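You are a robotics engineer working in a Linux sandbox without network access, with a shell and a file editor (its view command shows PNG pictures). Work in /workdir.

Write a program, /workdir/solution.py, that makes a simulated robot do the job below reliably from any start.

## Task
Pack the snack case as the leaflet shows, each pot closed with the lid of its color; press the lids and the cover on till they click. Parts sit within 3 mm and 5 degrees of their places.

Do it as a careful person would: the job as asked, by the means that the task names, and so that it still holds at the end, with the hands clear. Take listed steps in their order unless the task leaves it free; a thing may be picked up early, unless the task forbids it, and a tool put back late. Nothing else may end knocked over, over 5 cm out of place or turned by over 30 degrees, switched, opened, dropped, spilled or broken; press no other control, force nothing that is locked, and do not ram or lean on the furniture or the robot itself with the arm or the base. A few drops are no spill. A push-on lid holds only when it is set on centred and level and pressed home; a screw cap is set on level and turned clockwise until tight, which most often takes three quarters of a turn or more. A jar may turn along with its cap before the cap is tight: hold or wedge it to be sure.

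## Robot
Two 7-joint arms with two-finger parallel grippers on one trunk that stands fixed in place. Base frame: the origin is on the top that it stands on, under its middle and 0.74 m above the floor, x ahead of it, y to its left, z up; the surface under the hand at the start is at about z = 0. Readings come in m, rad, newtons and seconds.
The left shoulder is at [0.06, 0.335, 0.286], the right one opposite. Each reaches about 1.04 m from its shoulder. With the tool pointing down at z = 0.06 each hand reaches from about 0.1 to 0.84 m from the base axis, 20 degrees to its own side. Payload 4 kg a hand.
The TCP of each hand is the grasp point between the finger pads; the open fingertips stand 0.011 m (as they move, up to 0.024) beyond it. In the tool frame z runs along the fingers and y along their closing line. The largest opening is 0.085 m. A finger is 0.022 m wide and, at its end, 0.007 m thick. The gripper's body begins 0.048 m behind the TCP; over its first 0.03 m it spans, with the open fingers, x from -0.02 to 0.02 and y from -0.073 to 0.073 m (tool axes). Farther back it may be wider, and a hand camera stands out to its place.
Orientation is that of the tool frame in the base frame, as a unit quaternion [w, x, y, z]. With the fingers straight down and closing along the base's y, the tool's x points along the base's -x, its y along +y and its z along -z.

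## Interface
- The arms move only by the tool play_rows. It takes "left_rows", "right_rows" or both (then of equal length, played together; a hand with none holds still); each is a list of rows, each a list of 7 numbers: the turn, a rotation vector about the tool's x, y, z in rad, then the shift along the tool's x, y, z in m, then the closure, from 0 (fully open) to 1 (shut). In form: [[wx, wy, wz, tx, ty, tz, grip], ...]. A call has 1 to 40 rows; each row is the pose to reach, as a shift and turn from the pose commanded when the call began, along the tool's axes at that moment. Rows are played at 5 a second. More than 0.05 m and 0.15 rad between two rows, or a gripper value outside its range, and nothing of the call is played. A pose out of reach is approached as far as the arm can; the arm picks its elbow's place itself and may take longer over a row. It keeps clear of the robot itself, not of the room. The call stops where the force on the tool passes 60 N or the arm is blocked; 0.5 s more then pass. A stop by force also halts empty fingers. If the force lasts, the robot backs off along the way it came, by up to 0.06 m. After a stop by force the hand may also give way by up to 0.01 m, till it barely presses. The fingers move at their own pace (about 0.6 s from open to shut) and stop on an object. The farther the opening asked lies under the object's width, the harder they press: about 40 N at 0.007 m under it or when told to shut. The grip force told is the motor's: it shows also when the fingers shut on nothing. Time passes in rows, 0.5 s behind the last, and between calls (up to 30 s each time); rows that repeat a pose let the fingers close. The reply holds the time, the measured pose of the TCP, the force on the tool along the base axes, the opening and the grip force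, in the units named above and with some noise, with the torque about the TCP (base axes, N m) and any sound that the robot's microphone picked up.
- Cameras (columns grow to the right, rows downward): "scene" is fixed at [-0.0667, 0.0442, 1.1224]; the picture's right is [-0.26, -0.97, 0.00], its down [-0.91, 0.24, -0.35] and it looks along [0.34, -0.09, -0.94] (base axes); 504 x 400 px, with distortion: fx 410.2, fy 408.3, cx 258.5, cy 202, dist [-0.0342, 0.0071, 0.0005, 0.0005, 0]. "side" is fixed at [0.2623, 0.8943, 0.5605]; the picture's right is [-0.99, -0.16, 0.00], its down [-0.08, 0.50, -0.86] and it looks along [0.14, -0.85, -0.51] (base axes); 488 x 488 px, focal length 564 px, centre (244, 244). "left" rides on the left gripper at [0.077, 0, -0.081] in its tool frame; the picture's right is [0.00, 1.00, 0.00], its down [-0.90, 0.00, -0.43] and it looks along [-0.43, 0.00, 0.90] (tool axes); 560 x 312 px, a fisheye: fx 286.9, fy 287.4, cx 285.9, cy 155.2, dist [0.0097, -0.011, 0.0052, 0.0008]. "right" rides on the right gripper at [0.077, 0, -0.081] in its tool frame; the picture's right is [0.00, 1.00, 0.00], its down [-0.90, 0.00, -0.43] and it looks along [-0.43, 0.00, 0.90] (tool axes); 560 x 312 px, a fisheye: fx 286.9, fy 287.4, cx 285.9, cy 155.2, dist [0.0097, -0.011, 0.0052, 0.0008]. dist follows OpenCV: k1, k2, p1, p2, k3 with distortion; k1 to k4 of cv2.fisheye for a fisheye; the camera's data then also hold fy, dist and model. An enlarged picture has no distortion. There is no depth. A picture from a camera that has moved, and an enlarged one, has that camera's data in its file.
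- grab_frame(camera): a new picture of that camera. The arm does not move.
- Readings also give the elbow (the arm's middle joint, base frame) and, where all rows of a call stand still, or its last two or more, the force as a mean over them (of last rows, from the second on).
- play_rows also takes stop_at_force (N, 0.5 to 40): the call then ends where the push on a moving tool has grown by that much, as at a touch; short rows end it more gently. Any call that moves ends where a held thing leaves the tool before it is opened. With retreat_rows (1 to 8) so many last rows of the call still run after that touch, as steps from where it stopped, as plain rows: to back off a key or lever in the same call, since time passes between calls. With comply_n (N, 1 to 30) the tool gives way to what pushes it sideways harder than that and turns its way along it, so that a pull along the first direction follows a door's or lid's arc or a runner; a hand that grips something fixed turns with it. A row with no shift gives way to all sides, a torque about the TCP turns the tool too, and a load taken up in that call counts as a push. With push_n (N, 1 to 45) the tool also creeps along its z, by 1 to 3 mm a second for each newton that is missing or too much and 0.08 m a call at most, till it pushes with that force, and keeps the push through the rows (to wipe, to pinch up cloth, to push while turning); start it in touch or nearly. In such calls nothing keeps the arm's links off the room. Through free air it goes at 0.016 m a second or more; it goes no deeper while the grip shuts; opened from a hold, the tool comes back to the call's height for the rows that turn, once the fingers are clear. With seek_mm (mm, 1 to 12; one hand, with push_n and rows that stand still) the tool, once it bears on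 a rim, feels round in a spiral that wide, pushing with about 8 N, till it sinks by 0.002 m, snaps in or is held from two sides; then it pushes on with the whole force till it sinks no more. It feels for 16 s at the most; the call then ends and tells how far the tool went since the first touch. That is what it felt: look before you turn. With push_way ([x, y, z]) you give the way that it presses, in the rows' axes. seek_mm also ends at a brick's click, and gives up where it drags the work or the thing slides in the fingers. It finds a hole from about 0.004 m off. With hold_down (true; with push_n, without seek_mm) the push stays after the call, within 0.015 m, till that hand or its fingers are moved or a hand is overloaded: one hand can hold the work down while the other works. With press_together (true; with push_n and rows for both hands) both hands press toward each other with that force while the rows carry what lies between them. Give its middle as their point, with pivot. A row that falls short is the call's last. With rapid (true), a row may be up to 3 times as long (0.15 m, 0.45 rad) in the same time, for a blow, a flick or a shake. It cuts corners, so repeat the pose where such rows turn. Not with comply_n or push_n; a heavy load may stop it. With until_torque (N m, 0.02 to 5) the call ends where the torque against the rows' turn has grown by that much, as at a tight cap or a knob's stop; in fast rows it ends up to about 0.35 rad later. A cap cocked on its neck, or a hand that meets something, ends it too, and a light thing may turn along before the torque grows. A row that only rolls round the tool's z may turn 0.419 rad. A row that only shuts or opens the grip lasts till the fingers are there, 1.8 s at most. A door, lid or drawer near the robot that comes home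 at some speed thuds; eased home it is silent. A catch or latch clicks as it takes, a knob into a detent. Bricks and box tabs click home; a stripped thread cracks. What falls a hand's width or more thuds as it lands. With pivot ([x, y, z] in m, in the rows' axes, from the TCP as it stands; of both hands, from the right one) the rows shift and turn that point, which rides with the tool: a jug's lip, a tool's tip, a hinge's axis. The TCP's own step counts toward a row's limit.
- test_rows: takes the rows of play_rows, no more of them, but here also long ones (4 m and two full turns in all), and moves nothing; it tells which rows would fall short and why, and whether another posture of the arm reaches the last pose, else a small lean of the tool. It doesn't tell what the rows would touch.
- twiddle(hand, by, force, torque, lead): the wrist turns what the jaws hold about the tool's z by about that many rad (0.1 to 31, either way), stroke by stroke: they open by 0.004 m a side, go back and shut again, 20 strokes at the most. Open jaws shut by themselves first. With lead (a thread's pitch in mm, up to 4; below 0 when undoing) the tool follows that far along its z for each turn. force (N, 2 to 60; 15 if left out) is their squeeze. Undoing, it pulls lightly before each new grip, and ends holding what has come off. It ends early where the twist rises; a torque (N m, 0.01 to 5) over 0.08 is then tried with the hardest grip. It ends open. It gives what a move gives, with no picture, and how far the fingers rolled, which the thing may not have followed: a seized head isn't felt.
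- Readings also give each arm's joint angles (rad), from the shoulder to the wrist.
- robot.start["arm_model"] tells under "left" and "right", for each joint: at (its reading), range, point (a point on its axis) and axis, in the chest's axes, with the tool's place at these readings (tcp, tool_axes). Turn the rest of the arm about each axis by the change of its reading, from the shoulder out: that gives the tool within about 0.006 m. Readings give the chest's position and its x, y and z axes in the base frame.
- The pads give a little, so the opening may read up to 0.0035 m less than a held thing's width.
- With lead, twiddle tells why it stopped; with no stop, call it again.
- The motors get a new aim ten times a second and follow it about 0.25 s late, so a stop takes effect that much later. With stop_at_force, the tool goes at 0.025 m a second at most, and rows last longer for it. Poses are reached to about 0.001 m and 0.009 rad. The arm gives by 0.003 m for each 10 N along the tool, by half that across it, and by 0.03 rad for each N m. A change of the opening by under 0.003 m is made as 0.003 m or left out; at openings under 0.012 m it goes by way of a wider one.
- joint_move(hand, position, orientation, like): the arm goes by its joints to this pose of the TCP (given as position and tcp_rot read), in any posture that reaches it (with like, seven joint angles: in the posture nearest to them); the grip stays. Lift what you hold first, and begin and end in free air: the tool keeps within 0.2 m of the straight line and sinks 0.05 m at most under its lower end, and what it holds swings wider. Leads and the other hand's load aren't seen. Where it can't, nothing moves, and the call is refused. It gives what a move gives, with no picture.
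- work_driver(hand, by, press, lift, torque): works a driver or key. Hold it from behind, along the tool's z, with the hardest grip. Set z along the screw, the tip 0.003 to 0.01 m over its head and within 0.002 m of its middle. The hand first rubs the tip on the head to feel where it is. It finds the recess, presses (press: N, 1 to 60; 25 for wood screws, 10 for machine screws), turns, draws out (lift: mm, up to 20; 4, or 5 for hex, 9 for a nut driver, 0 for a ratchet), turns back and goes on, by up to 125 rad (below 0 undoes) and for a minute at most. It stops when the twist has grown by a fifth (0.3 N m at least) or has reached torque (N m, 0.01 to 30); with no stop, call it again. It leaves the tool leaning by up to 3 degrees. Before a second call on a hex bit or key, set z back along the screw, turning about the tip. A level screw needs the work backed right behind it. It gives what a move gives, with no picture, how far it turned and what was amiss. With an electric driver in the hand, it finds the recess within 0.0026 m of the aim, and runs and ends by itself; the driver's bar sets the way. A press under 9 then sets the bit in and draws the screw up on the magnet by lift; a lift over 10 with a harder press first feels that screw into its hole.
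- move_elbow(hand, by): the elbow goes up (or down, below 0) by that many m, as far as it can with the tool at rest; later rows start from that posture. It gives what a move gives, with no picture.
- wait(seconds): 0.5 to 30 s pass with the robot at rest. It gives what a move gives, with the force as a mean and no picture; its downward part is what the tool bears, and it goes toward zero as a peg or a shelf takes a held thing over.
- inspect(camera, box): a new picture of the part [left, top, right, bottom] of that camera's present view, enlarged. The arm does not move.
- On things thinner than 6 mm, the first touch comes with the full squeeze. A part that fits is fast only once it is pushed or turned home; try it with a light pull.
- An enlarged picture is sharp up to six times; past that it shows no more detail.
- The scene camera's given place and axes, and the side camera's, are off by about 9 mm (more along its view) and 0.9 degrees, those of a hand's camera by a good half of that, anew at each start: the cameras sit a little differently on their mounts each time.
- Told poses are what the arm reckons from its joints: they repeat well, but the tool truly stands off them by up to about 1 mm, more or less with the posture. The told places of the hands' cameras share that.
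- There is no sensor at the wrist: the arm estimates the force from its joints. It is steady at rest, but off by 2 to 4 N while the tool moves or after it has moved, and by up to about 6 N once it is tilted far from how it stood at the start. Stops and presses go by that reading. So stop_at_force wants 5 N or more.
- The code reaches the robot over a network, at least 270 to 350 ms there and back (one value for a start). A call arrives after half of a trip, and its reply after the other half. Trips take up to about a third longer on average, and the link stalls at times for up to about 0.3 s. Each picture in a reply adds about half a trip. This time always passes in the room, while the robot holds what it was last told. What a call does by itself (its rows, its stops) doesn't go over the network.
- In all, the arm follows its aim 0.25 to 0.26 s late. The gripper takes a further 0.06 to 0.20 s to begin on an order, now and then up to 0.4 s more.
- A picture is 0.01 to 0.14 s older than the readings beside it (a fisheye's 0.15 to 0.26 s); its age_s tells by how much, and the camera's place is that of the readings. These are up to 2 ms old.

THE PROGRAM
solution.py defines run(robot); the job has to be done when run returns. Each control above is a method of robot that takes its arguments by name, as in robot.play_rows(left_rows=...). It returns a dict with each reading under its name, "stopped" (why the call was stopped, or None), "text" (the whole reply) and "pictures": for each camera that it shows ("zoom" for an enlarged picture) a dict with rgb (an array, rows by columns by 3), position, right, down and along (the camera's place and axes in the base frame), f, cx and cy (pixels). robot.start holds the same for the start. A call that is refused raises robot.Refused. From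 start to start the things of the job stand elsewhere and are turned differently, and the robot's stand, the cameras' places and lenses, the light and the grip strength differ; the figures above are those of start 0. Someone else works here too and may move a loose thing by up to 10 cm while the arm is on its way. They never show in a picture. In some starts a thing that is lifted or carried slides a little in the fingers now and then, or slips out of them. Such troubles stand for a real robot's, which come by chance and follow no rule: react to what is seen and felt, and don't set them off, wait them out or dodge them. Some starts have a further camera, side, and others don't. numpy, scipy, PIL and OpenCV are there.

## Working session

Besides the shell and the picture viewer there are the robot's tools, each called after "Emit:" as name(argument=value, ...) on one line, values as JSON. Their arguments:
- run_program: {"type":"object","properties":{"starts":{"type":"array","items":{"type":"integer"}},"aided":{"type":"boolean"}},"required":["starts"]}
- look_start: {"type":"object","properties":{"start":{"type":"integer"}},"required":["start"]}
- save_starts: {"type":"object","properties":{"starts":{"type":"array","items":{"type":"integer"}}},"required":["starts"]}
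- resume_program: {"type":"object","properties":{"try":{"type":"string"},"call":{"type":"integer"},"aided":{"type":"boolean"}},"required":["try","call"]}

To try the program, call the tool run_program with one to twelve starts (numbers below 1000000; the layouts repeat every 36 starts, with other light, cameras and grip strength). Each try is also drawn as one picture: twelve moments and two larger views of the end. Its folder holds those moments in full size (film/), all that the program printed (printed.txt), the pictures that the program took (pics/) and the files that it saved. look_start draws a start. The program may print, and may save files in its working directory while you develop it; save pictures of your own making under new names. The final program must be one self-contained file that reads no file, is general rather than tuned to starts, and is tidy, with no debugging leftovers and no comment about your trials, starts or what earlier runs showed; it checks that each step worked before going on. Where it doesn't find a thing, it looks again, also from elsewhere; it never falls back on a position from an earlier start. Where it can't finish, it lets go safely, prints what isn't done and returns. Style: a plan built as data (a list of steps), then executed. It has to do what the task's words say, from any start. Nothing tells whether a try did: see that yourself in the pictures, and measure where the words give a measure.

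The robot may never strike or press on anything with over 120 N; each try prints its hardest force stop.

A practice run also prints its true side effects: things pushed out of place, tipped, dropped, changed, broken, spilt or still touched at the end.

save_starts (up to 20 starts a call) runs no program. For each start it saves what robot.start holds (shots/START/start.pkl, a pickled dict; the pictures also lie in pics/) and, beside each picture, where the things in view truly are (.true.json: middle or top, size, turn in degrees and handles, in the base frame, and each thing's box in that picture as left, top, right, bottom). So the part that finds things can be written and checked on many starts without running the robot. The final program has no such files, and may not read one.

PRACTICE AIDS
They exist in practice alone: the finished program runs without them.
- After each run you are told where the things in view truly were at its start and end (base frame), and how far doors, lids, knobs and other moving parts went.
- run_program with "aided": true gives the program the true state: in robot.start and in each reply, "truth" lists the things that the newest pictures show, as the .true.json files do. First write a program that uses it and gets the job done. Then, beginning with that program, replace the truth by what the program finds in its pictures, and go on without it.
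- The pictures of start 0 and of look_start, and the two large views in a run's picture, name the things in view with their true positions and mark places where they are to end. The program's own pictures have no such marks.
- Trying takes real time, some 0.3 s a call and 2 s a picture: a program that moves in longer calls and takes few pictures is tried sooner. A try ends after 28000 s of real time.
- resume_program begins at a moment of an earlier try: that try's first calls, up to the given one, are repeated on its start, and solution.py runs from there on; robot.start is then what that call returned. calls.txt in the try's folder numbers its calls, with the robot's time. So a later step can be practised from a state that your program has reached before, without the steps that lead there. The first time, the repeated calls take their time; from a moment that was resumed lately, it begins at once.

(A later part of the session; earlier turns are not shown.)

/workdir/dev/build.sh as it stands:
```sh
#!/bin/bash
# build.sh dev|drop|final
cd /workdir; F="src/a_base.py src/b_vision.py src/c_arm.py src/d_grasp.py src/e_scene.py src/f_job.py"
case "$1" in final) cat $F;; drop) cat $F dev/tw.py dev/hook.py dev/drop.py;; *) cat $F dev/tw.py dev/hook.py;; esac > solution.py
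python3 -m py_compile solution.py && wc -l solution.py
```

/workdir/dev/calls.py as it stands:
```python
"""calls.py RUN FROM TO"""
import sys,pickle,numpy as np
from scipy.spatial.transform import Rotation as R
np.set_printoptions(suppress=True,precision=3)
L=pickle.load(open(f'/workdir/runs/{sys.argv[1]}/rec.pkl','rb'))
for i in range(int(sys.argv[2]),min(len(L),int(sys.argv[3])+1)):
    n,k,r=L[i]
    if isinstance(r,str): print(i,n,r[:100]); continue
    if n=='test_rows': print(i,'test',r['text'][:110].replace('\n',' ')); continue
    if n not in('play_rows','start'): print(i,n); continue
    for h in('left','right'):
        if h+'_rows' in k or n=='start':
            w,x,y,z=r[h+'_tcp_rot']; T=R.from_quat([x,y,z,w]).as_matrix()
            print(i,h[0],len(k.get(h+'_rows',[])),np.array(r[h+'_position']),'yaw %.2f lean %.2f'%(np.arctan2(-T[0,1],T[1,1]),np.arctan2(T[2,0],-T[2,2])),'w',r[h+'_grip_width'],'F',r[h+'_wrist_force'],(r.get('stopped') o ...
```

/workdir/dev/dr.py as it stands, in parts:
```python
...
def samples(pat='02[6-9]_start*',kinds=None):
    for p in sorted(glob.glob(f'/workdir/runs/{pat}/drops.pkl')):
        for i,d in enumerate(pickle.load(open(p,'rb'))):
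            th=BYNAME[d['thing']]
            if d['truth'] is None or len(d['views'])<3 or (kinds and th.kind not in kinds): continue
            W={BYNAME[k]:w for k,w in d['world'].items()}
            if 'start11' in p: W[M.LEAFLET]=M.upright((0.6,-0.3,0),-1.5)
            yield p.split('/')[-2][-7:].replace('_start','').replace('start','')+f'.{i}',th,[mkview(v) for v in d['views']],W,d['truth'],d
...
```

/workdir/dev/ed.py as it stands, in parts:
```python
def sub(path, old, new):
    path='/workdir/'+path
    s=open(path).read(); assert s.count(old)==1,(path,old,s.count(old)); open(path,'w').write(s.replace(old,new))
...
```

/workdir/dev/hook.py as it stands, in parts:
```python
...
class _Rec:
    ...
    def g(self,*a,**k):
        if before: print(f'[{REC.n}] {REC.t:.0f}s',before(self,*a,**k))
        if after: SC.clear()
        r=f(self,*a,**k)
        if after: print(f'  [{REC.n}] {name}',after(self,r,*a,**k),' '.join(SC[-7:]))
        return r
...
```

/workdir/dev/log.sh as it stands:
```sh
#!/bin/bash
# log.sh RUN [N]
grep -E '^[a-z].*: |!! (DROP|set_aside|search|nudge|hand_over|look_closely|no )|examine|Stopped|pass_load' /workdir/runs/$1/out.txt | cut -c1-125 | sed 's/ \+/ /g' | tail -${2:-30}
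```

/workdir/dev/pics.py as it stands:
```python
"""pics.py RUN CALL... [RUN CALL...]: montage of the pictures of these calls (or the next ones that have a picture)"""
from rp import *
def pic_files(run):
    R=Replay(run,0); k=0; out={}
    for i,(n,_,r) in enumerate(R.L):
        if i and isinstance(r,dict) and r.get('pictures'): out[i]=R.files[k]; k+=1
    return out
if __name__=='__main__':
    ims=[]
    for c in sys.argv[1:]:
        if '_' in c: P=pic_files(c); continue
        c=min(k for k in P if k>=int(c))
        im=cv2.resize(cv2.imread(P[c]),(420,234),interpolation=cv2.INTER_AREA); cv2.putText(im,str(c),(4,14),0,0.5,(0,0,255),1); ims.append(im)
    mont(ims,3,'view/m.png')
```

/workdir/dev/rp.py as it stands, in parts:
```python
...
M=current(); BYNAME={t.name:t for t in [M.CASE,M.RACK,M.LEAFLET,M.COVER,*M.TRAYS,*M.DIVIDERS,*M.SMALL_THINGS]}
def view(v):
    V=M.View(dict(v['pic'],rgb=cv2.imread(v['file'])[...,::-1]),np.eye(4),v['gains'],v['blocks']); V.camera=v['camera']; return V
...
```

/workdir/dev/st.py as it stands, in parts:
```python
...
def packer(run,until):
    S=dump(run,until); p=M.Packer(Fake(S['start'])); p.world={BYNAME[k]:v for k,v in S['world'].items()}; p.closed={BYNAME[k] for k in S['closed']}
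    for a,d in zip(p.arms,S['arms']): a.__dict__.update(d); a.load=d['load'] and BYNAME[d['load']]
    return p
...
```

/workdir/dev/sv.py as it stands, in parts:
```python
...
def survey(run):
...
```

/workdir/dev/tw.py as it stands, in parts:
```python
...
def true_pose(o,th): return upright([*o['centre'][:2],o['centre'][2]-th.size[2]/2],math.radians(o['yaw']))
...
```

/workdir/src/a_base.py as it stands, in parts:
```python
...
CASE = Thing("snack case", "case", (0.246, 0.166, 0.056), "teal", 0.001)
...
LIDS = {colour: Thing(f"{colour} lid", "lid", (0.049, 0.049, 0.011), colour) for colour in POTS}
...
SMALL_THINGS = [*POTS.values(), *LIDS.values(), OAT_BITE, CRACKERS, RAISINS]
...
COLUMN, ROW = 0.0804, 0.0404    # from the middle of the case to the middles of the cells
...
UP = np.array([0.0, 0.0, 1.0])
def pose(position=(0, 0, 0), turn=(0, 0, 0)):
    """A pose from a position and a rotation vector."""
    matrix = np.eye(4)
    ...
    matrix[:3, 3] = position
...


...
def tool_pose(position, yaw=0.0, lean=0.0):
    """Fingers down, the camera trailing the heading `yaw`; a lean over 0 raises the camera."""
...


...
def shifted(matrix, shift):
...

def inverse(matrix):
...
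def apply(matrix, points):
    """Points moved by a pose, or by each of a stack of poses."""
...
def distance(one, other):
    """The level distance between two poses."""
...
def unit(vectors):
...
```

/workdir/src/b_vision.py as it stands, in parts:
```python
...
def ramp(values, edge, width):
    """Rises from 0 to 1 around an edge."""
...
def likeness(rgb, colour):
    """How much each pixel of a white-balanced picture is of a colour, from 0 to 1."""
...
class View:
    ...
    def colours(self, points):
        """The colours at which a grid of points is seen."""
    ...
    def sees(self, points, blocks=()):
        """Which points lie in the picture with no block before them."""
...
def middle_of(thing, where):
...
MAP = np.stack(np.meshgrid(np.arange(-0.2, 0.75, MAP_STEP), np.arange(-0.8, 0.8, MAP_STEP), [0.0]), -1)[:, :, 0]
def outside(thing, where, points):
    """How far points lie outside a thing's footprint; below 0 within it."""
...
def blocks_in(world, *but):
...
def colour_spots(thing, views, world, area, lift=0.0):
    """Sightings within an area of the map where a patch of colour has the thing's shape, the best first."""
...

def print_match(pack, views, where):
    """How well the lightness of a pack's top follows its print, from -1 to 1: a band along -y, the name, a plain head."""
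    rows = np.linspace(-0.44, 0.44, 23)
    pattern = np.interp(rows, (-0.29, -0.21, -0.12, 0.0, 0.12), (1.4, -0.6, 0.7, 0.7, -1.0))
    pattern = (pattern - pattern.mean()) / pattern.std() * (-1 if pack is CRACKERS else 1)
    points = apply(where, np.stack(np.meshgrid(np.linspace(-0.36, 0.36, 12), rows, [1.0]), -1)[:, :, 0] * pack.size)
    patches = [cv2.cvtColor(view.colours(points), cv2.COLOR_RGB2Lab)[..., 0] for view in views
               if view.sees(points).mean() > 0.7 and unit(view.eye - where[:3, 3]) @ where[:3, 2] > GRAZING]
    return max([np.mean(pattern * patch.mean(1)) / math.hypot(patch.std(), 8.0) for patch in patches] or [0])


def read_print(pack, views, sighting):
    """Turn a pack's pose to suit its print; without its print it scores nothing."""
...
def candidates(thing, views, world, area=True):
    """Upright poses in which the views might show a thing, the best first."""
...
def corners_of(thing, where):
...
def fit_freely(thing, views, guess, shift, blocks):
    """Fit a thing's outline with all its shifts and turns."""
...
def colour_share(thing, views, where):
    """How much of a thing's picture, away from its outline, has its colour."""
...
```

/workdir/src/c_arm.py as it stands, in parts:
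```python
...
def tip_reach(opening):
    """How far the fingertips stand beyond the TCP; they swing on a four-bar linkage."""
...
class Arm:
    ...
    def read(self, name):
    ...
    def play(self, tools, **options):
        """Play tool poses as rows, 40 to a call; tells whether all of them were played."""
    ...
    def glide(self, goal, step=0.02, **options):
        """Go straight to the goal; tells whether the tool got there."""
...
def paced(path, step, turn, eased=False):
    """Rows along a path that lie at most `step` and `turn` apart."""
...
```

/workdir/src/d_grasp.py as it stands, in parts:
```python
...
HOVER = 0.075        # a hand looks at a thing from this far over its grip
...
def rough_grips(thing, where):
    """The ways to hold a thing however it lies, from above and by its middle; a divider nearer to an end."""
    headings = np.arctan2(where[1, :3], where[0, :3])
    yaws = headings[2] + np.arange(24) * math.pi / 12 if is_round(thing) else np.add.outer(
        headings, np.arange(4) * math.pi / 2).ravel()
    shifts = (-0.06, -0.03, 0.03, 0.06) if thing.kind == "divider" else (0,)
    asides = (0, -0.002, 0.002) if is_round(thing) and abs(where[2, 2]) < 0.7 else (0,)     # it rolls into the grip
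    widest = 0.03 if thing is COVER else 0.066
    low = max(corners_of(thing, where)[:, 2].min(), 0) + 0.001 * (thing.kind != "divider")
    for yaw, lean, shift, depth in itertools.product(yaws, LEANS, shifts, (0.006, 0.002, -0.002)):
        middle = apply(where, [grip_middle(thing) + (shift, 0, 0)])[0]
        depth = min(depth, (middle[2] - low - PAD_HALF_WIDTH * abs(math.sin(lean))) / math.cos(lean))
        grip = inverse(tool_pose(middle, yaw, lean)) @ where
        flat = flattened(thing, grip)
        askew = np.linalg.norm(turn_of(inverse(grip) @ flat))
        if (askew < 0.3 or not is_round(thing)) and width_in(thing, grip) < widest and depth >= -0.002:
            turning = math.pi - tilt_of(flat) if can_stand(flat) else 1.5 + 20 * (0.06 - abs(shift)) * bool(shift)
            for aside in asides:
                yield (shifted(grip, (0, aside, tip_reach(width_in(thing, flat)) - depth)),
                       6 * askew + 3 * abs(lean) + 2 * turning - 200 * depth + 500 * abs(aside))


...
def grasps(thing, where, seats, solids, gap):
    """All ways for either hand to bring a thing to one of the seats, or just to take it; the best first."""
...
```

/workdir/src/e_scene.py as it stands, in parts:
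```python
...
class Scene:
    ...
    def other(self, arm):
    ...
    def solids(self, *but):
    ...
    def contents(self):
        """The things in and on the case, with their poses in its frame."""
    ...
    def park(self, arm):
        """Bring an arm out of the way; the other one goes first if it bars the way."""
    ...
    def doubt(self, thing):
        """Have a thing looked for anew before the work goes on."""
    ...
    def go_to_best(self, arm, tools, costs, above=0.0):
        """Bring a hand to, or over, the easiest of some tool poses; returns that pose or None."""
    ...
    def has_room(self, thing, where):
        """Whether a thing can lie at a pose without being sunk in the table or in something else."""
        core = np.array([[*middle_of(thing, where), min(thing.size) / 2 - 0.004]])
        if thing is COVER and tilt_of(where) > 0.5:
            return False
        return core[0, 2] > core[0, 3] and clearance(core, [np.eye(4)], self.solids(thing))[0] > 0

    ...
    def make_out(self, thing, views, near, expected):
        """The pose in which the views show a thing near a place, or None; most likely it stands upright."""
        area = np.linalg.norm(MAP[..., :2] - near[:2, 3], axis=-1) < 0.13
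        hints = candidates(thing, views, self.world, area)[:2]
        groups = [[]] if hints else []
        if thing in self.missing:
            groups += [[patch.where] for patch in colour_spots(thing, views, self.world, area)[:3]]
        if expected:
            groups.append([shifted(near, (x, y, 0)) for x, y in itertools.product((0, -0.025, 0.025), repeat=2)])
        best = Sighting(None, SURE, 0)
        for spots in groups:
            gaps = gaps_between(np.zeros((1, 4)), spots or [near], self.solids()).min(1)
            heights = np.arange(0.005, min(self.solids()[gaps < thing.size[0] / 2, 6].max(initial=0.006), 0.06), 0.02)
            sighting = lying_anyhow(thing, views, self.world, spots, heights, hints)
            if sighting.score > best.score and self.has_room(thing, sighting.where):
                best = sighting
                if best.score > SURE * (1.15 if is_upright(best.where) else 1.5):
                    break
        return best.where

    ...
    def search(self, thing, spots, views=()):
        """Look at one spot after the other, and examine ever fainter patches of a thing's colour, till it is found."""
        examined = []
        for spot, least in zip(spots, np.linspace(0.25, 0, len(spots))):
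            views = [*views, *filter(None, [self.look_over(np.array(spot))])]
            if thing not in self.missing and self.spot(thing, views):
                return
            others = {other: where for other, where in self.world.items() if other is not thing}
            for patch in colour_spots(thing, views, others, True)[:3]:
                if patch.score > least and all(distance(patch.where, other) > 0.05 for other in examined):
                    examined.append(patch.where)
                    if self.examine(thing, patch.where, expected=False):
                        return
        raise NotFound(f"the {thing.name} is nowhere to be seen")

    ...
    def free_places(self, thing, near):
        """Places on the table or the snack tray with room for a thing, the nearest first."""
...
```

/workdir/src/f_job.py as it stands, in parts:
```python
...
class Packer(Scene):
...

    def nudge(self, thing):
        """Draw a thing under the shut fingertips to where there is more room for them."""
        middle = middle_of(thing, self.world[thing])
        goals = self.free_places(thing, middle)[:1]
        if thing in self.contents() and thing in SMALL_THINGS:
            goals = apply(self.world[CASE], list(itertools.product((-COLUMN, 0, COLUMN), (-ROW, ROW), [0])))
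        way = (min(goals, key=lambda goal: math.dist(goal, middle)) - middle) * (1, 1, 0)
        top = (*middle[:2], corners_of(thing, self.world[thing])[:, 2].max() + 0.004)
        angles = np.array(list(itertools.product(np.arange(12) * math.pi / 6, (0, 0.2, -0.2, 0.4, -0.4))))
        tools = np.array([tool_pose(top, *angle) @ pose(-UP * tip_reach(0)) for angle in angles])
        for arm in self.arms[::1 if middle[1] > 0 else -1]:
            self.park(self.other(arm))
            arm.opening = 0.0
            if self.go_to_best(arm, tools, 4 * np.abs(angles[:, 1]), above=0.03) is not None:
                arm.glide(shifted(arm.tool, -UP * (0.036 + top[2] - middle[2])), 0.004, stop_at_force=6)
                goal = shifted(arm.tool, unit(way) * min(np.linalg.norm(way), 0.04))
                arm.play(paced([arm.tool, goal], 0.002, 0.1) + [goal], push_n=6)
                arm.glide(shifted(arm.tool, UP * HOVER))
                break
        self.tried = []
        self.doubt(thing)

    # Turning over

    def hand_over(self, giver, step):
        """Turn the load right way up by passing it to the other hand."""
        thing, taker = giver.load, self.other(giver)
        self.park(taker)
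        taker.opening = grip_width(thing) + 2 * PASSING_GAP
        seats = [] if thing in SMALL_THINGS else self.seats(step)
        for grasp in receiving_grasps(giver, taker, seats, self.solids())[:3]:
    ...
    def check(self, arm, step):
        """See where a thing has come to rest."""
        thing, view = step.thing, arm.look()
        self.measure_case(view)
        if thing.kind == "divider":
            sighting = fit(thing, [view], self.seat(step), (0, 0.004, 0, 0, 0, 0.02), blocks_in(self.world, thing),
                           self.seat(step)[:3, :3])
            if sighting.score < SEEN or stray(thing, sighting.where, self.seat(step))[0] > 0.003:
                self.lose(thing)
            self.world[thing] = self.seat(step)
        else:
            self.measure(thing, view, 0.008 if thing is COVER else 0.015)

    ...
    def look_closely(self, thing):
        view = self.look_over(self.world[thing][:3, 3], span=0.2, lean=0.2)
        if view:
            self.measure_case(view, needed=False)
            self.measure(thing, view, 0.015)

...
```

```bash
cd /workdir/dev; export OMP_NUM_THREADS=1; head -30 ../runs/032_start75/out.txt | cut -c1-150; echo; head -22 ../runs/030_start75/out.txt | grep -E 'divider|measure'| cut -c1-150; grep -n 'def colour_map' -A88 ../src/b_vision.py | grep -v '^\d*-$' | cut -d- -f2- | sed -n '1,42p;60,88p'
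```

```text
  [12] spot snack case [ 0.353 -0.049  0.   ] ca48/200 ca48/200
  [24] spot snack case [ 0.358 -0.042  0.   ] ca21/406
  [48] spot snack case [ 0.355 -0.049  0.   ] ca31/412
  [51] spot long divider [ 0.22  -0.372  0.009] di55/359 di34/391
  [51] spot first short divider [ 0.299 -0.29   0.009] di53/434 di47/320
  [51] spot second short divider [ 0.261 -0.333  0.009] di39/351 di21/114
  [51] spot divider tray [ 0.347 -0.325  0.   ] tr49/380 tr10/335
  [51] spot snack tray [0.364 0.25  0.   ] tr52/419 tr7/388
  [51] spot cover [ 0.411 -0.323  0.005] co57/214 co36/266
  [51] spot blue pot [0.361 0.333 0.005] po30/207 po16/442
  [51] spot yellow pot [0.101 0.139 0.   ] po33/335 po16/314
  [51] spot red pot [0.366 0.252 0.005] po41/311 po12/204
  [51] spot blue lid [0.335 0.175 0.005] li41/385 li17/173
  [51] spot yellow lid [0.253 0.356 0.005] li44/360 li13/239
  [51] spot red lid [0.336 0.437 0.   ] li39/205 li19/238
  [51] spot oat bite pack [0.482 0.437 0.   ] pa42/170 pa42/170
  [51] spot cracker pack [ 0.23  -0.003  0.   ] pa43/351 pa43/354
  [51] spot raisin box [0.48  0.207 0.005] pa46/325 pa45/326
[51] 86s == long divider
  [53] approach left [1.58 0.09] [-12.   0.  43.] 
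  [54] measure !!e(-78.5,-43.2,-0.0,0.1) tilt 0/0 di21/67 di21/67
long divider: it has shifted
[54] 116s !! regroup di21/67 di21/67
  [56] approach left [1.62 0.08] [-12.   0.  43.] 
  [57] measure !!e(-78.3,-43.4,-0.0,0.2) tilt 0/0 di23/67 di23/67
  [59] measure !!e(-78.6,-43.4,-0.0,0.2) tilt 0/0 di44/40 di44/40
   [63] heard: thud
!! DROP long divider row 13/17 [ 0.354 -0.035  0.14 ]
long divider: the left arm was held up on its way
[64] 133s !! regroup di44/40 di44/40

  [51] spot long divider [ 0.3   -0.33   0.009] di55/359 di22/404
  [51] spot first short divider [ 0.221 -0.333  0.009] di48/470 di38/348
  [51] spot second short divider [ 0.261 -0.334  0.009] di38/348 di20/113
  [51] spot divider tray [ 0.348 -0.325  0.   ] tr44/327 tr11/312
[51] 86s == long divider
  [54] measure e(-0.5,0.3,0.0,0.1) tilt 0/0 di57/69 di58/71
  [56] measure e(-0.7,0.3,0.0,0.2) tilt 0/0 di59/40 di59/40
409:def colour_map(thing, views, world, lift):
    """For each place so high over the table, how well the views agree that it has a thing's colour."""
    points = MAP + UP * (lift + {"cover": 0.028, "tray": 0.008}.get(thing.kind, 0.7 * thing.size[2] + 0.003))
    blocks = blocks_in(world, thing)
    votes, sight = np.zeros(MAP.shape[:2]), np.full(MAP.shape[:2], 1e-6)
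    for view in views:
        weight = view.sees(points, blocks) / np.sum((points - view.eye) ** 2, axis=-1)
        votes += weight * likeness(view.colours(points), thing.colour)
        sight += weight
    for other, where in world.items():
        if thing is COVER and other is CASE:
            votes[outside(other, where, MAP) < 0.06] = 0
        elif other.kind == "divider" and thing.colour in ("brown", "orange"):
            votes[outside(other, where, MAP) < (0.025 if where[2, 3] > FLOOR + 0.001 else 0.004)] = 0
        elif other is RACK and thing.kind == "divider":
            continue
        elif other.kind not in ("case", "cover", "pot") and (other.kind == "tray") == (thing.kind == "tray"):
            votes[outside(other, where, MAP) < 0.008] = 0
    return votes / sight


def colour_spots(thing, views, world, area, lift=0.0):
    """Sightings within an area of the map where a patch of colour has the thing's shape, the best first."""
    share = colour_map(thing, views, world, lift)
    half = np.maximum(HANDLE[:2] if thing.kind == "cover" else thing.size[:2], 0.012) / 2
    span = math.ceil((np.linalg.norm(half) + 0.015) / MAP_STEP)
    cells = np.stack(np.meshgrid(*[np.arange(-span, span + 1) * MAP_STEP] * 2, [0.0]), -1)[:, :, 0]
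    count = 1 if thing.kind in (*SECTIONS, "pack") else round(half[0] / 0.002)
    yaws = np.arange(count) * math.pi / count - math.pi
    matches = []
    for yaw in yaws:
        beyond = (np.abs(apply(upright((0, 0, 0), -yaw), cells)[..., :2]) - half).max(-1)
        within = ramp(-beyond, 0, MAP_STEP)
        around = (beyond > MAP_STEP) & (beyond < 3 * MAP_STEP)
        matches.append(cv2.filter2D(share, -1, within / within.sum() - 0.5 * around / around.sum(),
                                    borderType=cv2.BORDER_CONSTANT))
    best, turned = np.max(matches, axis=0) * area, yaws[np.argmax(matches, axis=0)]
    peaks = (best == ndimage.maximum_filter(best, 7)) & (best > 0.02)
    order = np.argsort(-best[peaks])[:6 if thing.kind == "pack" else 3]
    return [Sighting(upright(spot + UP * lift, yaw), match, 0)
            for spot, yaw, match in zip(MAP[peaks][order], turned[peaks][order], best[peaks][order])]



def candidates(thing, views, world, area=True):
    """Upright poses in which the views might show a thing, the best first."""
    blocks = blocks_in(world, thing)
    turns = np.arange(6) * math.pi / 6 if thing.kind == "pack" else [0.0]
    turn_spread = 0 if is_round(thing) else 0.3 if thing.kind in ("pack", "cover") else 0.06
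    found = []
    for spot in colour_spots(thing, views, world, area):
        place = spot.where[:3, 3]
        for height, turn in itertools.product(resting_heights(thing, world, place), turns):
            guess = spot.where @ upright(UP * height, turn)
            near = sorted((view for view in views if view.share_of(thing, guess, blocks) > 0.3),
                          key=lambda view: np.linalg.norm(view.eye - place))[:4]
            sighting = fit(thing, near, guess, (0.02, 0.02, 0, 0, 0, turn_spread), blocks)
            if near and thing.kind not in ("case", "tray"):
                sighting.score *= ramp(max(view.share_of(thing, sighting.where, blocks) for view in near), 0.65, 0.3)
            found.append(read_print(thing, near, sighting) if thing.kind == "pack" else sighting)
    return sorted(found, key=lambda sighting: -sighting.score)


# ---------------------------------------------------------------------------------
# Things that may have fallen over
# ---------------------------------------------------------------------------------

UNSEEN_PRINT = 0.62     # a face that matches a pack's print less well is not its top


def corners_of(thing, where):grep: warning: stray \ before d
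```

```bash
cd /workdir/dev; cat sv.py; sed -n 311,340p ../src/b_vision.py; ls ../runs/*/rec.pkl | wc -l; ls ../runs/*/survey*.pkl 2>/dev/null | wc -l; ls ../runs | cut -c1-3 | uniq -c | tr '\n' ' '
```

```text
"""survey(run): the views (calibrated) and world after the survey of a try, cached"""
from rp import *
from dr import mkview
def survey(run):
    c=f'/workdir/runs/{run}/survey.pkl'
    if not os.path.exists(c):
        R=Replay(run,200); m=module(R.d+'/solution.py'); out={}
        def find(self,thing,views): out.update(views=[dict(vars(v),rgb=np.uint8(v.rgb*255+0.5)) for v in views],world={k.name:w for k,w in self.world.items()}); raise Stop
        m.Scene.find=find
        try:
            with contextlib.redirect_stdout(io.StringIO()): m.run(R)
        except Stop: pass
        T={}
        for n,k,r in R.L[:R.i+1]:
            if isinstance(r,dict):
                for o in r.get('truth') or []: T[o['name'],round(o['centre'][0],2) if 'short' in o['name'] else round(o['centre'][1],1) if 'tray' in o['name'] else 0]=o
        out['truth']=list(T.values()); pickle.dump(out,open(c,'wb'))
    S=pickle.load(open(c,'rb'))
    if 'views' not in S: return None
    return [mkview(v) for v in S['views']],{BYNAME[k]:w for k,w in S['world'].items()},S['truth']
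def fit(thing, views, guess, spread, blocks=(), axes=np.eye(3), riders=()):
    """Fit a thing's outline to views, shifting and turning it about `axes` by about `spread` at most."""
    spread = np.array(spread, float)
    motions = (np.kron(np.eye(2), axes) * spread)[:, spread > 0]
    parts, pivot = [(thing, np.eye(4)), *riders], middle_of(thing, guess)
    widest = spread[:3].max() + spread[3:].max() * max(thing.size) / 2
    amounts, where = np.zeros(motions.shape[1]), guess
    for stage, reach in enumerate((widest + 0.002, 0.002 + widest / 5, 0.002)):
        traces = [joined(trace(view, part, where @ place, reach, blocks) for part, place in parts) for view in views]
        edges = joined(traces)
        if edges is None:
            return Sighting(guess, 0.0, 0)
        slopes = edges.slopes(middle_of(thing, where)) @ motions
        change = best_on_grid(edges, slopes, reach) if stage == 0 else np.zeros_like(amounts)
        drifts = linalg.block_diag(*[one.outward @ view.camera[:3, :2] for one, view in zip(traces, views) if one])
        slopes = np.c_[slopes, drifts * VIEW_DRIFT * (len(views) > 1)]
        change, before = (np.pad(values, (0, drifts.shape[1])) for values in (change, amounts))
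        for width in np.array([1.0, 0.8, 0.6, 0.5]) * max(reach / 6, 0.0008):
            offsets, suits = edges.match(slopes @ change, width)
            weighted = slopes.T * edges.certainty(suits, width)
            change = np.linalg.solve(weighted @ slopes + np.eye(len(change)), weighted @ offsets - before)
        amounts = amounts + change[:len(amounts)]
        motion = motions @ amounts
        where = pose(pivot + motion[:3], motion[3:]) @ shifted(guess, -pivot)
    suits = edges.match(slopes @ change, 0.0006)[1]
    thirds = np.digitize(apply(inverse(where), edges.points)[:, 0] / thing.size[0], (-1 / 6, 1 / 6))
    weakest = min([suits[thirds == third].mean() for third in range(3) if np.sum(thirds == third) > 12] + [1])
    return Sighting(where, (suits.mean() + min(weakest, suits.mean())) / 2, len(suits))


83
24
      1 003       1 004       1 005       1 006       1 007       1 008       1 009       6 010       2 011       1 012      10 013       1 014       4 015       8 016       4 017       1 018       4 019       4 020       6 021       1 022       1 023       1 024      12 025       6 026      12 027      12 028      12 029      12 030       3 031       9 032 
```

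```bash
cd /workdir/dev; export OMP_NUM_THREADS=1; cat > e.py <<'E'
from sv import *
runs=[p.split('/')[-2] for p in sorted(glob.glob('/workdir/runs/*/survey.pkl'))]
runs=['032_start75']+[r for r in runs if r!='032_start75']
for run in runs[int(sys.argv[1])::2]:
    S=survey(run)
    if not S: continue
    V,W,T=S; th=M.LONG_DIVIDER; t=[o for o in T if o['name']=='long divider']
    if not t: continue
    c=np.array(t[0]['centre']); B=M.blocks_in(W,th); out=''
    sp=M.colour_spots(th,V,W,True)
    for s in M.candidates(th,V,W):
        line=M.apply(s.where,[[(x,0,0.034) for x in np.linspace(-0.11,0.11,45)]])
        L=np.array([np.where(v.sees(line,B),M.likeness(v.colours(line),'orange'),np.nan)[0] for v in V])
        with np.errstate(all='ignore'):
            import warnings; warnings.simplefilter('ignore'); m=np.nanmean(L,0)
        e=np.linalg.norm(s.where[:2,3]-c[:2]); near=min(sp,key=lambda p:M.distance(p.where,s.where))
        out+=f" |{'T' if e<0.008 else 'f'} {s.score:.2f} c{near.score:.2f} l{np.nanmean(m):.2f} e{min(np.nanmean(m[:8]),np.nanmean(m[-8:])):.2f}"
    print(run[1:3],run[9:],out,flush=True)
E
timeout 570 python e.py 0 > /tmp/e0.txt 2>&1 & timeout 570 python e.py 1 > /tmp/e1.txt 2>&1; wait; cat /tmp/e0.txt /tmp/e1.txt
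```

```text
32 75  |f 0.33 c0.48 l0.60 e0.00 |T 0.30 c0.60 l0.65 e0.62 |f 0.21 c0.48 l0.62 e0.00
28 10  |T 0.41 c0.49 l0.84 e0.78 |f 0.18 c0.50 l0.67 e0.00 |f 0.05 c0.50 l0.52 e0.00
28 13  |T 0.32 c0.69 l0.89 e0.85 |f 0.14 c0.56 l0.75 e0.20 |f 0.14 c0.58 l0.79 e0.23
28 25  |T 0.38 c0.51 l0.87 e0.89 |f 0.19 c0.49 l0.69 e0.00 |f 0.18 c0.49 l0.71 e0.00
28 4  |T 0.32 c0.63 l0.98 e0.94 |f 0.09 c0.56 l0.69 e0.00 |f 0.08 c0.53 l0.78 e0.10
28 7  |T 0.40 c0.50 l0.76 e0.78 |f 0.20 c0.50 l0.72 e0.00 |f 0.12 c0.43 l0.71 e0.05
28 9  |T 0.45 c0.60 l0.79 e0.84 |f 0.26 c0.49 l0.68 e0.06 |f 0.01 c0.48 l0.68 e0.00
29 52  |T 0.38 c0.58 l0.85 e0.84 |f 0.23 c0.50 l0.68 e0.00 |f 0.22 c0.50 l0.71 e0.00
29 55  |T 0.48 c0.73 l0.96 e0.98 |f 0.00 c0.52 l0.64 e0.00 |f 0.00 c0.52 l0.61 e0.12
29 57  |T 0.40 c0.63 l0.95 e0.94 |f 0.22 c0.53 l0.67 e0.00 |f 0.19 c0.58 l0.71 e0.00
29 59  |T 0.62 c0.62 l0.92 e0.94 |f 0.28 c0.50 l0.67 e0.00 |f 0.22 c0.52 l0.75 e0.06
29 62  |T 0.46 c0.58 l0.81 e0.89 |f 0.25 c0.48 l0.66 e0.18 |f 0.08 c0.45 l0.57 e0.17
29 64  |T 0.22 c0.69 l0.95 e0.80 |f 0.07 c0.55 l0.69 e0.00 |f 0.02 c0.58 l0.51 e0.09
28 1  |T 0.33 c0.59 l0.94 e0.94 |f 0.16 c0.54 l0.67 e0.00 |f 0.13 c0.52 l0.71 e0.00
28 12  |T 0.42 c0.63 l0.97 e0.94 |f 0.19 c0.53 l0.72 e0.00 |f 0.03 c0.53 l0.58 e0.00
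28 14  |T 0.56 c0.67 l0.95 e0.95 |f 0.13 c0.53 l0.73 e0.43 |f 0.10 c0.51 l0.60 e0.03
28 32  |T 0.32 c0.78 l0.97 e0.95 |f 0.12 c0.59 l0.72 e0.00 |f 0.05 c0.58 l0.72 e0.01
28 5  |T 0.56 c0.72 l0.93 e0.98 |f 0.24 c0.57 l0.73 e0.09 |f 0.06 c0.56 l0.76 e0.20
28 8  |T 0.29 c0.76 l0.95 e0.95 |f 0.22 c0.56 l0.73 e0.00 |f 0.08 c0.51 l0.58 e0.04
29 51  |T 0.44 c0.67 l0.93 e0.83 |f 0.12 c0.54 l0.69 e0.00 |f 0.00 c0.55 l0.75 e0.04
29 56  |T 0.32 c0.63 l0.87 e0.89 |f 0.25 c0.52 l0.69 e0.00 |f 0.21 c0.52 l0.68 e0.00
29 58  |T 0.41 c0.64 l0.92 e0.93 |f 0.23 c0.52 l0.72 e0.00 |f 0.00 c0.50 l0.72 e0.01
29 60  |T 0.57 c0.64 l0.95 e0.95 |f 0.18 c0.49 l0.68 e0.00 |f 0.15 c0.49 l0.72 e0.07
29 63  |T 0.24 c0.52 l0.64 e0.34 |f 0.18 c0.49 l0.63 e0.00 |f 0.17 c0.43 l0.54 e0.00
```

```bash
cd /workdir/dev; export OMP_NUM_THREADS=1; python - <<'E'
from ed import *
sub('src/b_vision.py','''def candidates(''','''def ends_share(divider, views, where, blocks):
    """How much the barer end of a divider has its colour; this tells the long one from the short ones."""
    along = np.outer((-1, 1), np.linspace(0.3, 0.46, 8)) * divider.size[0]
    ends = apply(where, along[..., None] * (1, 0, 0) + UP * 0.8 * divider.size[2])
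    seen = np.array([view.sees(ends, blocks) for view in views])
    own = np.array([likeness(view.colours(ends), divider.colour) for view in views])
    return np.min((own * seen).sum((0, 2)) / np.maximum(seen.sum((0, 2)), 1))


def candidates(''')
sub('src/b_vision.py','''            found.append(read_print(''','''            if thing.kind == "divider":
                sighting.score *= ramp(ends_share(thing, views, sighting.where, blocks), 0.2, 0.4)
            found.append(read_print(''')
sub('src/e_scene.py','''        core = np.array([[*middle_of(thing, where), min(thing.size) / 2 - 0.004]])
''','''        core = np.array([[*middle_of(thing, where), min(thing.size) / 2 - (0.009 if thing.kind == "lid" else 0.004)]])
''')
sub('src/f_job.py','''                arm.glide(shifted(arm.tool, UP * HOVER))
                break''','''                arm.glide(shifted(arm.tool, UP * HOVER), 0.004)
                break''')
sub('src/f_job.py','''            goals = apply(self.world[CASE], list(itertools.product((-COLUMN, 0, COLUMN), (-ROW, ROW), [0])))
''','''            cells = np.array(list(itertools.product((-COLUMN, 0, COLUMN), (-ROW, ROW), [0])))
            off_the_walls = 0.005 * (thing.kind == "lid") * np.sign(cells)      # they are higher than the dividers
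            goals = apply(self.world[CASE], cells - off_the_walls)
''')
sub('src/d_grasp.py','headings[2] + np.arange(24) * math.pi / 12 if','headings[2] + np.arange(72) * math.pi / 36 if')
E
./build.sh dev; cat > e.py <<'E'
from sv import *
runs=[p.split('/')[-2] for p in sorted(glob.glob('/workdir/runs/*/survey.pkl'))]
for run in runs:
    S=survey(run)
    if not S: continue
    V,W,T=S; out=''
    for th in M.DIVIDERS:
        t=[o for o in T if o['name']==('long divider' if th is M.LONG_DIVIDER else 'short divider')]
        C=M.candidates(th,V,W); out+=' |'
        for s in C[:2]: out+=f" {'T' if min([np.linalg.norm(s.where[:2,3]-o['centre'][:2]) for o in t]+[1])<0.008 else 'f'}{s.score:.2f}"
        W[th]=C[0].where
    print(run[9:],out,end='\n',flush=True)
E
timeout 570 python e.py > /tmp/e0.txt 2>&1 &
timeout 560 python st.py 032_start83 540; wait; cat /tmp/e0.txt | paste - - | column -t -s$'\t'
```

```text
2266 solution.pybash: column: command not found
```

```bash
cd /workdir/dev; export OMP_NUM_THREADS=1; cat /tmp/e0.txt | sed 's/0\././g' | paste - -; ls ../runs/032_start83; cat > e.py <<'E'
from dr import *
from st import packer
import time
P=packer('025_start8',355)
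for n,th,V,W,o,d in [s for p in ('032_start66','032_start69') for s in samples(p)]:
    if th.kind=='divider' and n!='66.0': continue
    if th.kind=='divider': continue
    t=time.time(); c=np.array(o['centre']); P.world=dict(W); S=[]; P.missing={th:0}
    la=M.__dict__.setdefault('LA',M.lying_anyhow)
    def spy(*a): s=la(*a); S.append(f'{s.score:.2f}@{1000*np.linalg.norm(M.middle_of(th,s.where)-c):.0f}'); return s
    M.lying_anyhow=spy
    w=P.make_out(th,V[1:4],d['asked'],True); print(n,th.name,o['tilt'],c,d['asked'][:3,3].round(3),w is not None,*S)
    s=M.fit_freely(th,V[1:4],M.true_pose(o,th),0.002,M.blocks_in(W,th)); print('  at truth',s.score,s.points,M.colour_share(th,V[1:4],s.where),P.has_room(th,s.where))
E
python e.py
```

```text
1  | T.33 f.00 | T.51 T.48 | T.53 f.01	10  | T.41 f.00 | T.57 T.53 | T.57 f.00
12  | T.42 f.00 | T.55 T.50 | T.55 f.19	13  | T.32 f.08 | T.45 T.44 | T.48 f.03
14  | T.56 f.13 | T.45 T.43 | T.48 f.03	25  | T.38 f.00 | T.54 T.48 | T.47 f.00
32  | T.32 f.00 | T.53 T.52 | T.52 f.11	4  | T.32 f.02 | T.44 T.37 | T.37 f.19
5  | T.56 f.08 | T.50 T.45 | T.45 f.00	7  | T.40 f.01 | T.50 T.44 | T.47 f.00
8  | T.29 f.02 | T.45 T.44 | T.49 f.00	9  | T.45 f.08 | T.49 T.49 | T.50 f.00
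51  | T.44 f.00 | T.42 T.23 | T.23 f.07	52  | T.38 f.00 | T.53 T.44 | T.49 f.00
55  | T.48 f.00 | T.14 T.08 | T.08 f.03	56  | T.32 f.00 | T.53 T.50 | T.50 f.00
57  | T.40 f.00 | T.54 T.53 | T.53 f.13	58  | T.41 f.01 | T.51 T.34 | T.37 f.00
59  | T.62 f.04 | T.55 T.48 | T.51 f.04	60  | T.57 f.04 | T.47 T.43 | T.48 f.00
62  | T.46 f.19 | T.47 T.42 | T.42 f.08	63  | T.24 f.00 | T.50 T.44 | T.49 f.00
64  | T.22 f.00 | T.43 T.39 | T.39 f.02	75  | T.30 f.00 | T.47 T.38 | T.37 f.08
calls.txt
film
film.png
out.txt
pics
printed.txt
rec.pkl
solution.py
state540.pkl
66.2 blue lid 0 [ 0.4 -0.2  0. ] [ 0.4 -0.2  0.1] True 0.43@1
  at truth 0.4131066316493771 299 1.0 True
69.5 blue pot 0 [0.2 0.2 0. ] [0.2 0.2 0.1] True 0.47@0
  at truth 0.431652984017901 308 0.2543597 True
69.6 blue lid 7 [ 0.3 -0.1  0.1] [ 0.3 -0.1  0.1] True 0.36@1 0.38@1 0.36@1 0.36@1 0.37@1
  at truth 0.3471395494104175 296 1.0 True
69.7 blue lid 0 [0.3 0.2 0. ] [0.3 0.2 0. ] True 0.45@1
  at truth 0.41694238020021535 288 1.0 True
69.8 red lid 0 [0.3 0.3 0. ] [0.3 0.3 0.1] True 0.46@1
  at truth 0.42480771619381485 299 1.0 True
69.9 oat bite pack 0 [ 0.3 -0.1  0.1] [ 0.3 -0.1  0.1] True 0.21@44 0.25@17 0.35@6 0.51@1
  at truth 0.3468400626828137 227 0.48957512 True
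```

```bash
cd /workdir/dev; export OMP_NUM_THREADS=1; grep -n 'lift' ../src/e_scene.py ../src/f_job.py | head; grep -E 'divider' ../runs/029_start55/out.txt | head -8 | cut -c1-110; cat > e.py <<'E'
from dr import *
from st import packer
import time,itertools
np.set_printoptions(suppress=True,precision=3)
for n,th,V,W,o,d in samples():
    c=np.array(o['centre'])
    if th in M.SMALL_THINGS and c[2]>0.04 or n=='zz':
        pass
for pat in ('02[6-9]_start*','032_start6*'):
  for n,th,V,W,o,d in samples(pat):
    c=np.array(o['centre'])
    if th in M.SMALL_THINGS and c[2]>0.038 and c[0]<2:
        area=np.linalg.norm(M.MAP[...,:2]-c[:2],axis=-1)<0.13
        print(n,th.name,o['tilt'],c[2],*[' | '+' '.join(f'{p.score:.2f}@{1000*np.linalg.norm(p.where[:2,3]-c[:2]):.0f}' for p in M.colour_spots(th,V[1:4],W,area,l)[:3]) for l in (0,0.04)])
P=packer('032_start83',540); th=M.LIDS['red']; C=P.world[M.CASE]; print(M.apply(M.inverse(C),[M.middle_of(th,P.world[th])]))
for dx,dy in ((0,0),(0.003,0.003),(0.005,0.005),(0.007,0.007),(0.007,0.004),(0.004,0.007)):
    w=P.world[th].copy(); w[:2,3]=M.apply(C,[(-M.COLUMN+dx,-M.ROW+dy,0)])[0,:2]; t=time.time()
    G=M.grasps(th,w,[],P.solids(th),0.001); print(dx,dy,len(G),[round(g.cost,1) for g in G[:3]],f'{time.time()-t:.0f}s')
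E
python e.py; python pics.py 032_start69 627 630 633
```

```text
../src/f_job.py:161:        lift = UP * max(STYLES[thing.kind].carry - corners_of(thing, arm.held)[:, 2].min(), 0.03)
../src/f_job.py:163:        self.move(arm, shifted(arm.tool, lift + 0.03 * under_post * unit(arm.held[:3, 3] * (1, 1, 0))))
  [52] spot long divider [ 0.245 -0.45   0.009] di55/329 di39/237
  [52] spot first short divider False di41/273 di35/262
[52] 96s !! search first short divider
  [55] spot first short divider False di41/273 di35/262
  [64] examine !! first short divider True [ 0.165 -0.453  0.009] e(-0.1,0.6,0.0,-0.1) tilt 0/0 
  [64] spot second short divider False di42/273 di21/125
[64] 121s !! search second short divider
  [67] spot second short divider [ 0.205 -0.453  0.009] di47/331 di17/155
0.6 cracker pack 18 0.069  | 0.27@9 0.24@38 0.20@32  | 0.39@7 0.26@36 0.25@25
3.0 yellow lid 8 0.044  | 0.15@25 0.05@37 0.05@33  | 0.76@3 0.03@72
66.2 blue lid 0 0.042  | 0.13@25 0.08@33 0.08@45  | 0.77@4
69.6 blue lid 7 0.051  | 0.27@2 0.04@38 0.03@52  | 0.75@8
69.9 oat bite pack 0 0.058  | 0.12@29 0.05@22  | 0.19@65 0.16@25 0.12@23
[[-0.079 -0.054  0.012]]
0 0 9 [np.float64(5.4), np.float64(5.4), np.float64(5.4)] 2s
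0.003 0.003 6 [np.float64(5.0), np.float64(5.0), np.float64(5.0)] 2s
0.005 0.005 7 [np.float64(5.1), np.float64(5.1), np.float64(5.1)] 2s
0.007 0.007 0 [] 2s
0.007 0.004 0 [] 2s
0.004 0.007 0 [] 2s
```

View /workdir/dev/view/m.png

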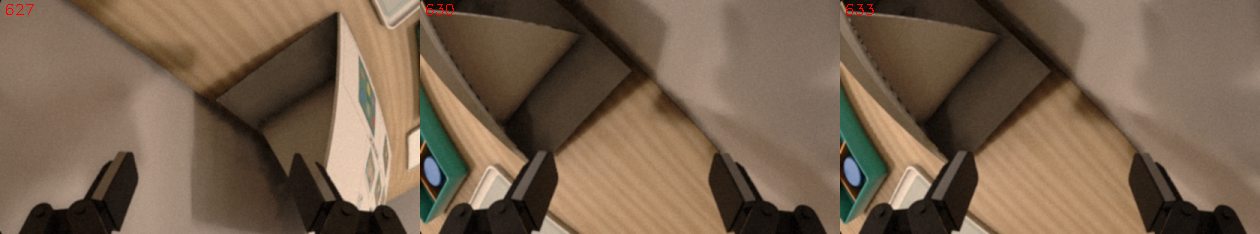

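```bash
cd /workdir/dev; export OMP_NUM_THREADS=1; python calls.py 032_start83 524 533 | cut -c1-170; grep -A7 '^\[525\]' ../runs/032_start83/out.txt | tail -7 | cut -c1-150;  ./log.sh 032_start83 60 | grep -A12 'DROP red lid'
```

```text
524 l 19 [0.295 0.04  0.145] yaw 2.88 lean -0.05 w 0.0851 F [0.2, 1.8, 1.6] 
525 grab_frame
526 test every row is in reach
527 l 18 [0.286 0.033 0.074] yaw 1.05 lean -0.40 w 0.0 F [1.9, 0.5, 1.4] 
528 l 12 [0.287 0.032 0.043] yaw 1.05 lean -0.40 w 0.0 F [0.9, 0.4, 1.9] row 11 (left hand):  changed by as muc
529 l 9 [0.302 0.033 0.036] yaw 1.05 lean -0.40 w 0.0 F [1.7, -0.2, 2.3] 
530 l 4 [0.301 0.034 0.111] yaw 1.05 lean -0.40 w 0.0 F [1.7, -0.9, 0.5] 
531 test every row is in reach
532 l 31 [0.29  0.045 0.144] yaw -1.57 lean -0.05 w 0.0851 F [-1.2, -0.4, 1.0] 
533 grab_frame
   [528] stopped in row 11 (left hand): touch; the commanded pose now l
   [529] push 6 [1.7, -0.2, 2.3] [302.4  32.7  36.1]
red lid: no hand could take it where it lay
[530] 1271s !! regroup 
  [532] aim_camera True left [0.29 0.04 0.14] [-1.57 -0.05] 
  [535] aim_camera True left [0.29 0.04 0.14] [ 0.78 -0.05] 
  [538] aim_camera True left [0.3  0.04 0.15] [ 2.88 -0.05] 
!! DROP red lid row 12/17 [0.37 0.028 0.118]
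red lid: the right arm was held up on its way
 [455] examine !! red lid True [0.291 0.041 0.017] e(-1.1,-0.2,-0.5,0.0) tilt 179/180 
[455] 915s !! nudge make_room
[455] 915s !! nudge
red lid: no hand could take it where it lay
 [469] examine !! red lid True [0.291 0.041 0.017] e(-0.8,0.0,-0.2,0.0) tilt 179/180 
[469] 971s !! nudge make_room
[469] 971s !! nudge
red lid: no hand could take it where it lay
 [483] examine !! red lid True [0.291 0.041 0.017] e(-0.8,-0.0,-0.3,0.0) tilt 179/180 
[483] 1035s !! nudge make_room
[483] 1035s !! nudge
```

```bash
cd /workdir/dev; export OMP_NUM_THREADS=1; python - <<'E'
from ed import *
s=open('/workdir/src/f_job.py').read()
a=s.index('    def nudge(self, thing):'); b=s.index('    # Turning over')
s=s[:a]+'''    def nudge(self, thing):
        """Draw a thing under the shut fingertips to where there is more room for them."""
        middle = middle_of(thing, self.world[thing])
        goals = self.free_places(thing, middle)[:1]
        if thing in self.contents() and thing in SMALL_THINGS:
            cells = np.array(list(itertools.product((-COLUMN, 0, COLUMN), (-ROW, ROW), [0])))
            off_the_walls = 0.003 * (thing.kind == "lid") * np.sign(cells)      # they are higher than the dividers
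            goals = apply(self.world[CASE], cells - off_the_walls)
        way = (min(goals, key=lambda goal: math.dist(goal, middle)) - middle) * (1, 1, 0)
        above = corners_of(thing, self.world[thing])[:, 2].max() - middle[2] + 0.025
        angles = np.array(list(itertools.product(np.arange(24) * math.pi / 12, (0, 0.2, -0.2, 0.4, -0.4))))
        tools = np.array([tool_pose(middle, *angle) @ pose(-UP * tip_reach(0)) for angle in angles])
        self.tried = []
        self.doubt(thing)
        for arm in self.arms[::1 if middle[1] > 0 else -1]:
            self.park(self.other(arm))
            arm.opening = 0.0
            tool = self.go_to_best(arm, tools, 4 * np.abs(angles[:, 1]), above)
            if tool is not None:
                arm.glide(shifted(tool, -UP * 0.008), 0.004, stop_at_force=6)
                goal = shifted(arm.tool, unit(way) * min(np.linalg.norm(way), 0.04))
                arm.play([arm.tool] * 3 + paced([arm.tool, goal], 0.002, 0.1) + [goal], push_n=6)
                arm.glide(shifted(arm.tool, UP * HOVER), 0.004)
                return

'''+s[b:]
open('/workdir/src/f_job.py','w').write(s)
sub('src/b_vision.py','''        elif other.kind == "divider" and thing.colour in ("brown", "orange"):
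''','''        elif lift:
            continue
        elif other.kind == "divider" and thing.colour in ("brown", "orange"):
''')
sub('src/b_vision.py','''def print_match(''','''def patches(thing, views, world, area):
    """The likeliest patches of a fallen thing's colour, on the table or on top of the case."""
    on_the_case = area & (outside(CASE, world[CASE], MAP) < 0.01) if CASE in world else False
    found = colour_spots(thing, views, world, area) + colour_spots(thing, views, world, on_the_case, lift=0.04)
    return sorted(found, key=lambda patch: -patch.score)[:4]


def print_match(''')
sub('src/e_scene.py','colour_spots(thing, views, self.world, area)[:3]]','patches(thing, views, self.world, area)]')
sub('src/e_scene.py','colour_spots(thing, views, others, True)[:3]:','patches(thing, views, others, True):')
sub('src/e_scene.py','''            if view:
                views.append(view)
''','''            if view and all(math.dist(view.eye, other.eye) > 0.03 for other in views):
                views.append(view)
''')
E
./build.sh dev; cat > e.py <<'E'
from dr import *
np.set_printoptions(suppress=True,precision=3)
for pat in ('02[6-9]_start*','032_start6*'):
  for n,th,V,W,o,d in samples(pat):
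    c=np.array(o['centre'])
    if th in M.SMALL_THINGS and c[0]<2 and M.outside(M.CASE,W[M.CASE],[c])[0]<0.02:
        area=np.linalg.norm(M.MAP[...,:2]-c[:2],axis=-1)<0.13
        print(n,th.name,o['tilt'],c[2],' '.join(f'{p.score:.2f}@{1000*np.linalg.norm(p.where[:2,3]-c[:2]):.0f}{"^" if p.where[2,3] else ""}' for p in M.patches(th,V[1:4],W,area)))
E
python e.py
```

```text
2276 solution.py
0.0 blue pot 0 0.024 0.16@1 0.13@42^ 0.11@15^ 0.10@12^
0.6 cracker pack 18 0.069 0.75@3^ 0.27@9 0.24@38 0.20@32
0.7 raisin box 0 0.017 0.54@8 0.26@11^
11.1 red pot 0 0.024 0.74@6 0.48@1^
12.5 raisin box 90 0.024 0.41@3 0.33@3^
4.2 blue lid 180 0.012 0.86@1 0.46@1^
4.4 red lid 180 0.012 0.79@2 0.44@5^
4.7 raisin box 47 0.036 0.44@13 0.35@11^
7.1 yellow pot 87 0.026 0.74@4 0.35@3^ 0.19@107^ 0.12@130
7.3 blue lid 180 0.012 0.84@2 0.43@2^
7.4 yellow lid 180 0.012 0.71@2 0.48@90^ 0.36@7^ 0.03@80
7.5 red lid 180 0.012 0.73@3 0.41@4^
7.7 cracker pack 163 0.027 0.33@7 0.27@8^ 0.10@80 0.07@100^
3.0 yellow lid 8 0.044 0.76@3^ 0.15@25 0.05@37 0.05@33
66.2 blue lid 0 0.042 0.77@4^ 0.13@25 0.08@33 0.08@45
69.6 blue lid 7 0.051 0.83@3^ 0.27@2 0.04@38 0.03@52
69.9 oat bite pack 0 0.058 0.32@18^ 0.31@62^ 0.20@76^ 0.17@47^
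```

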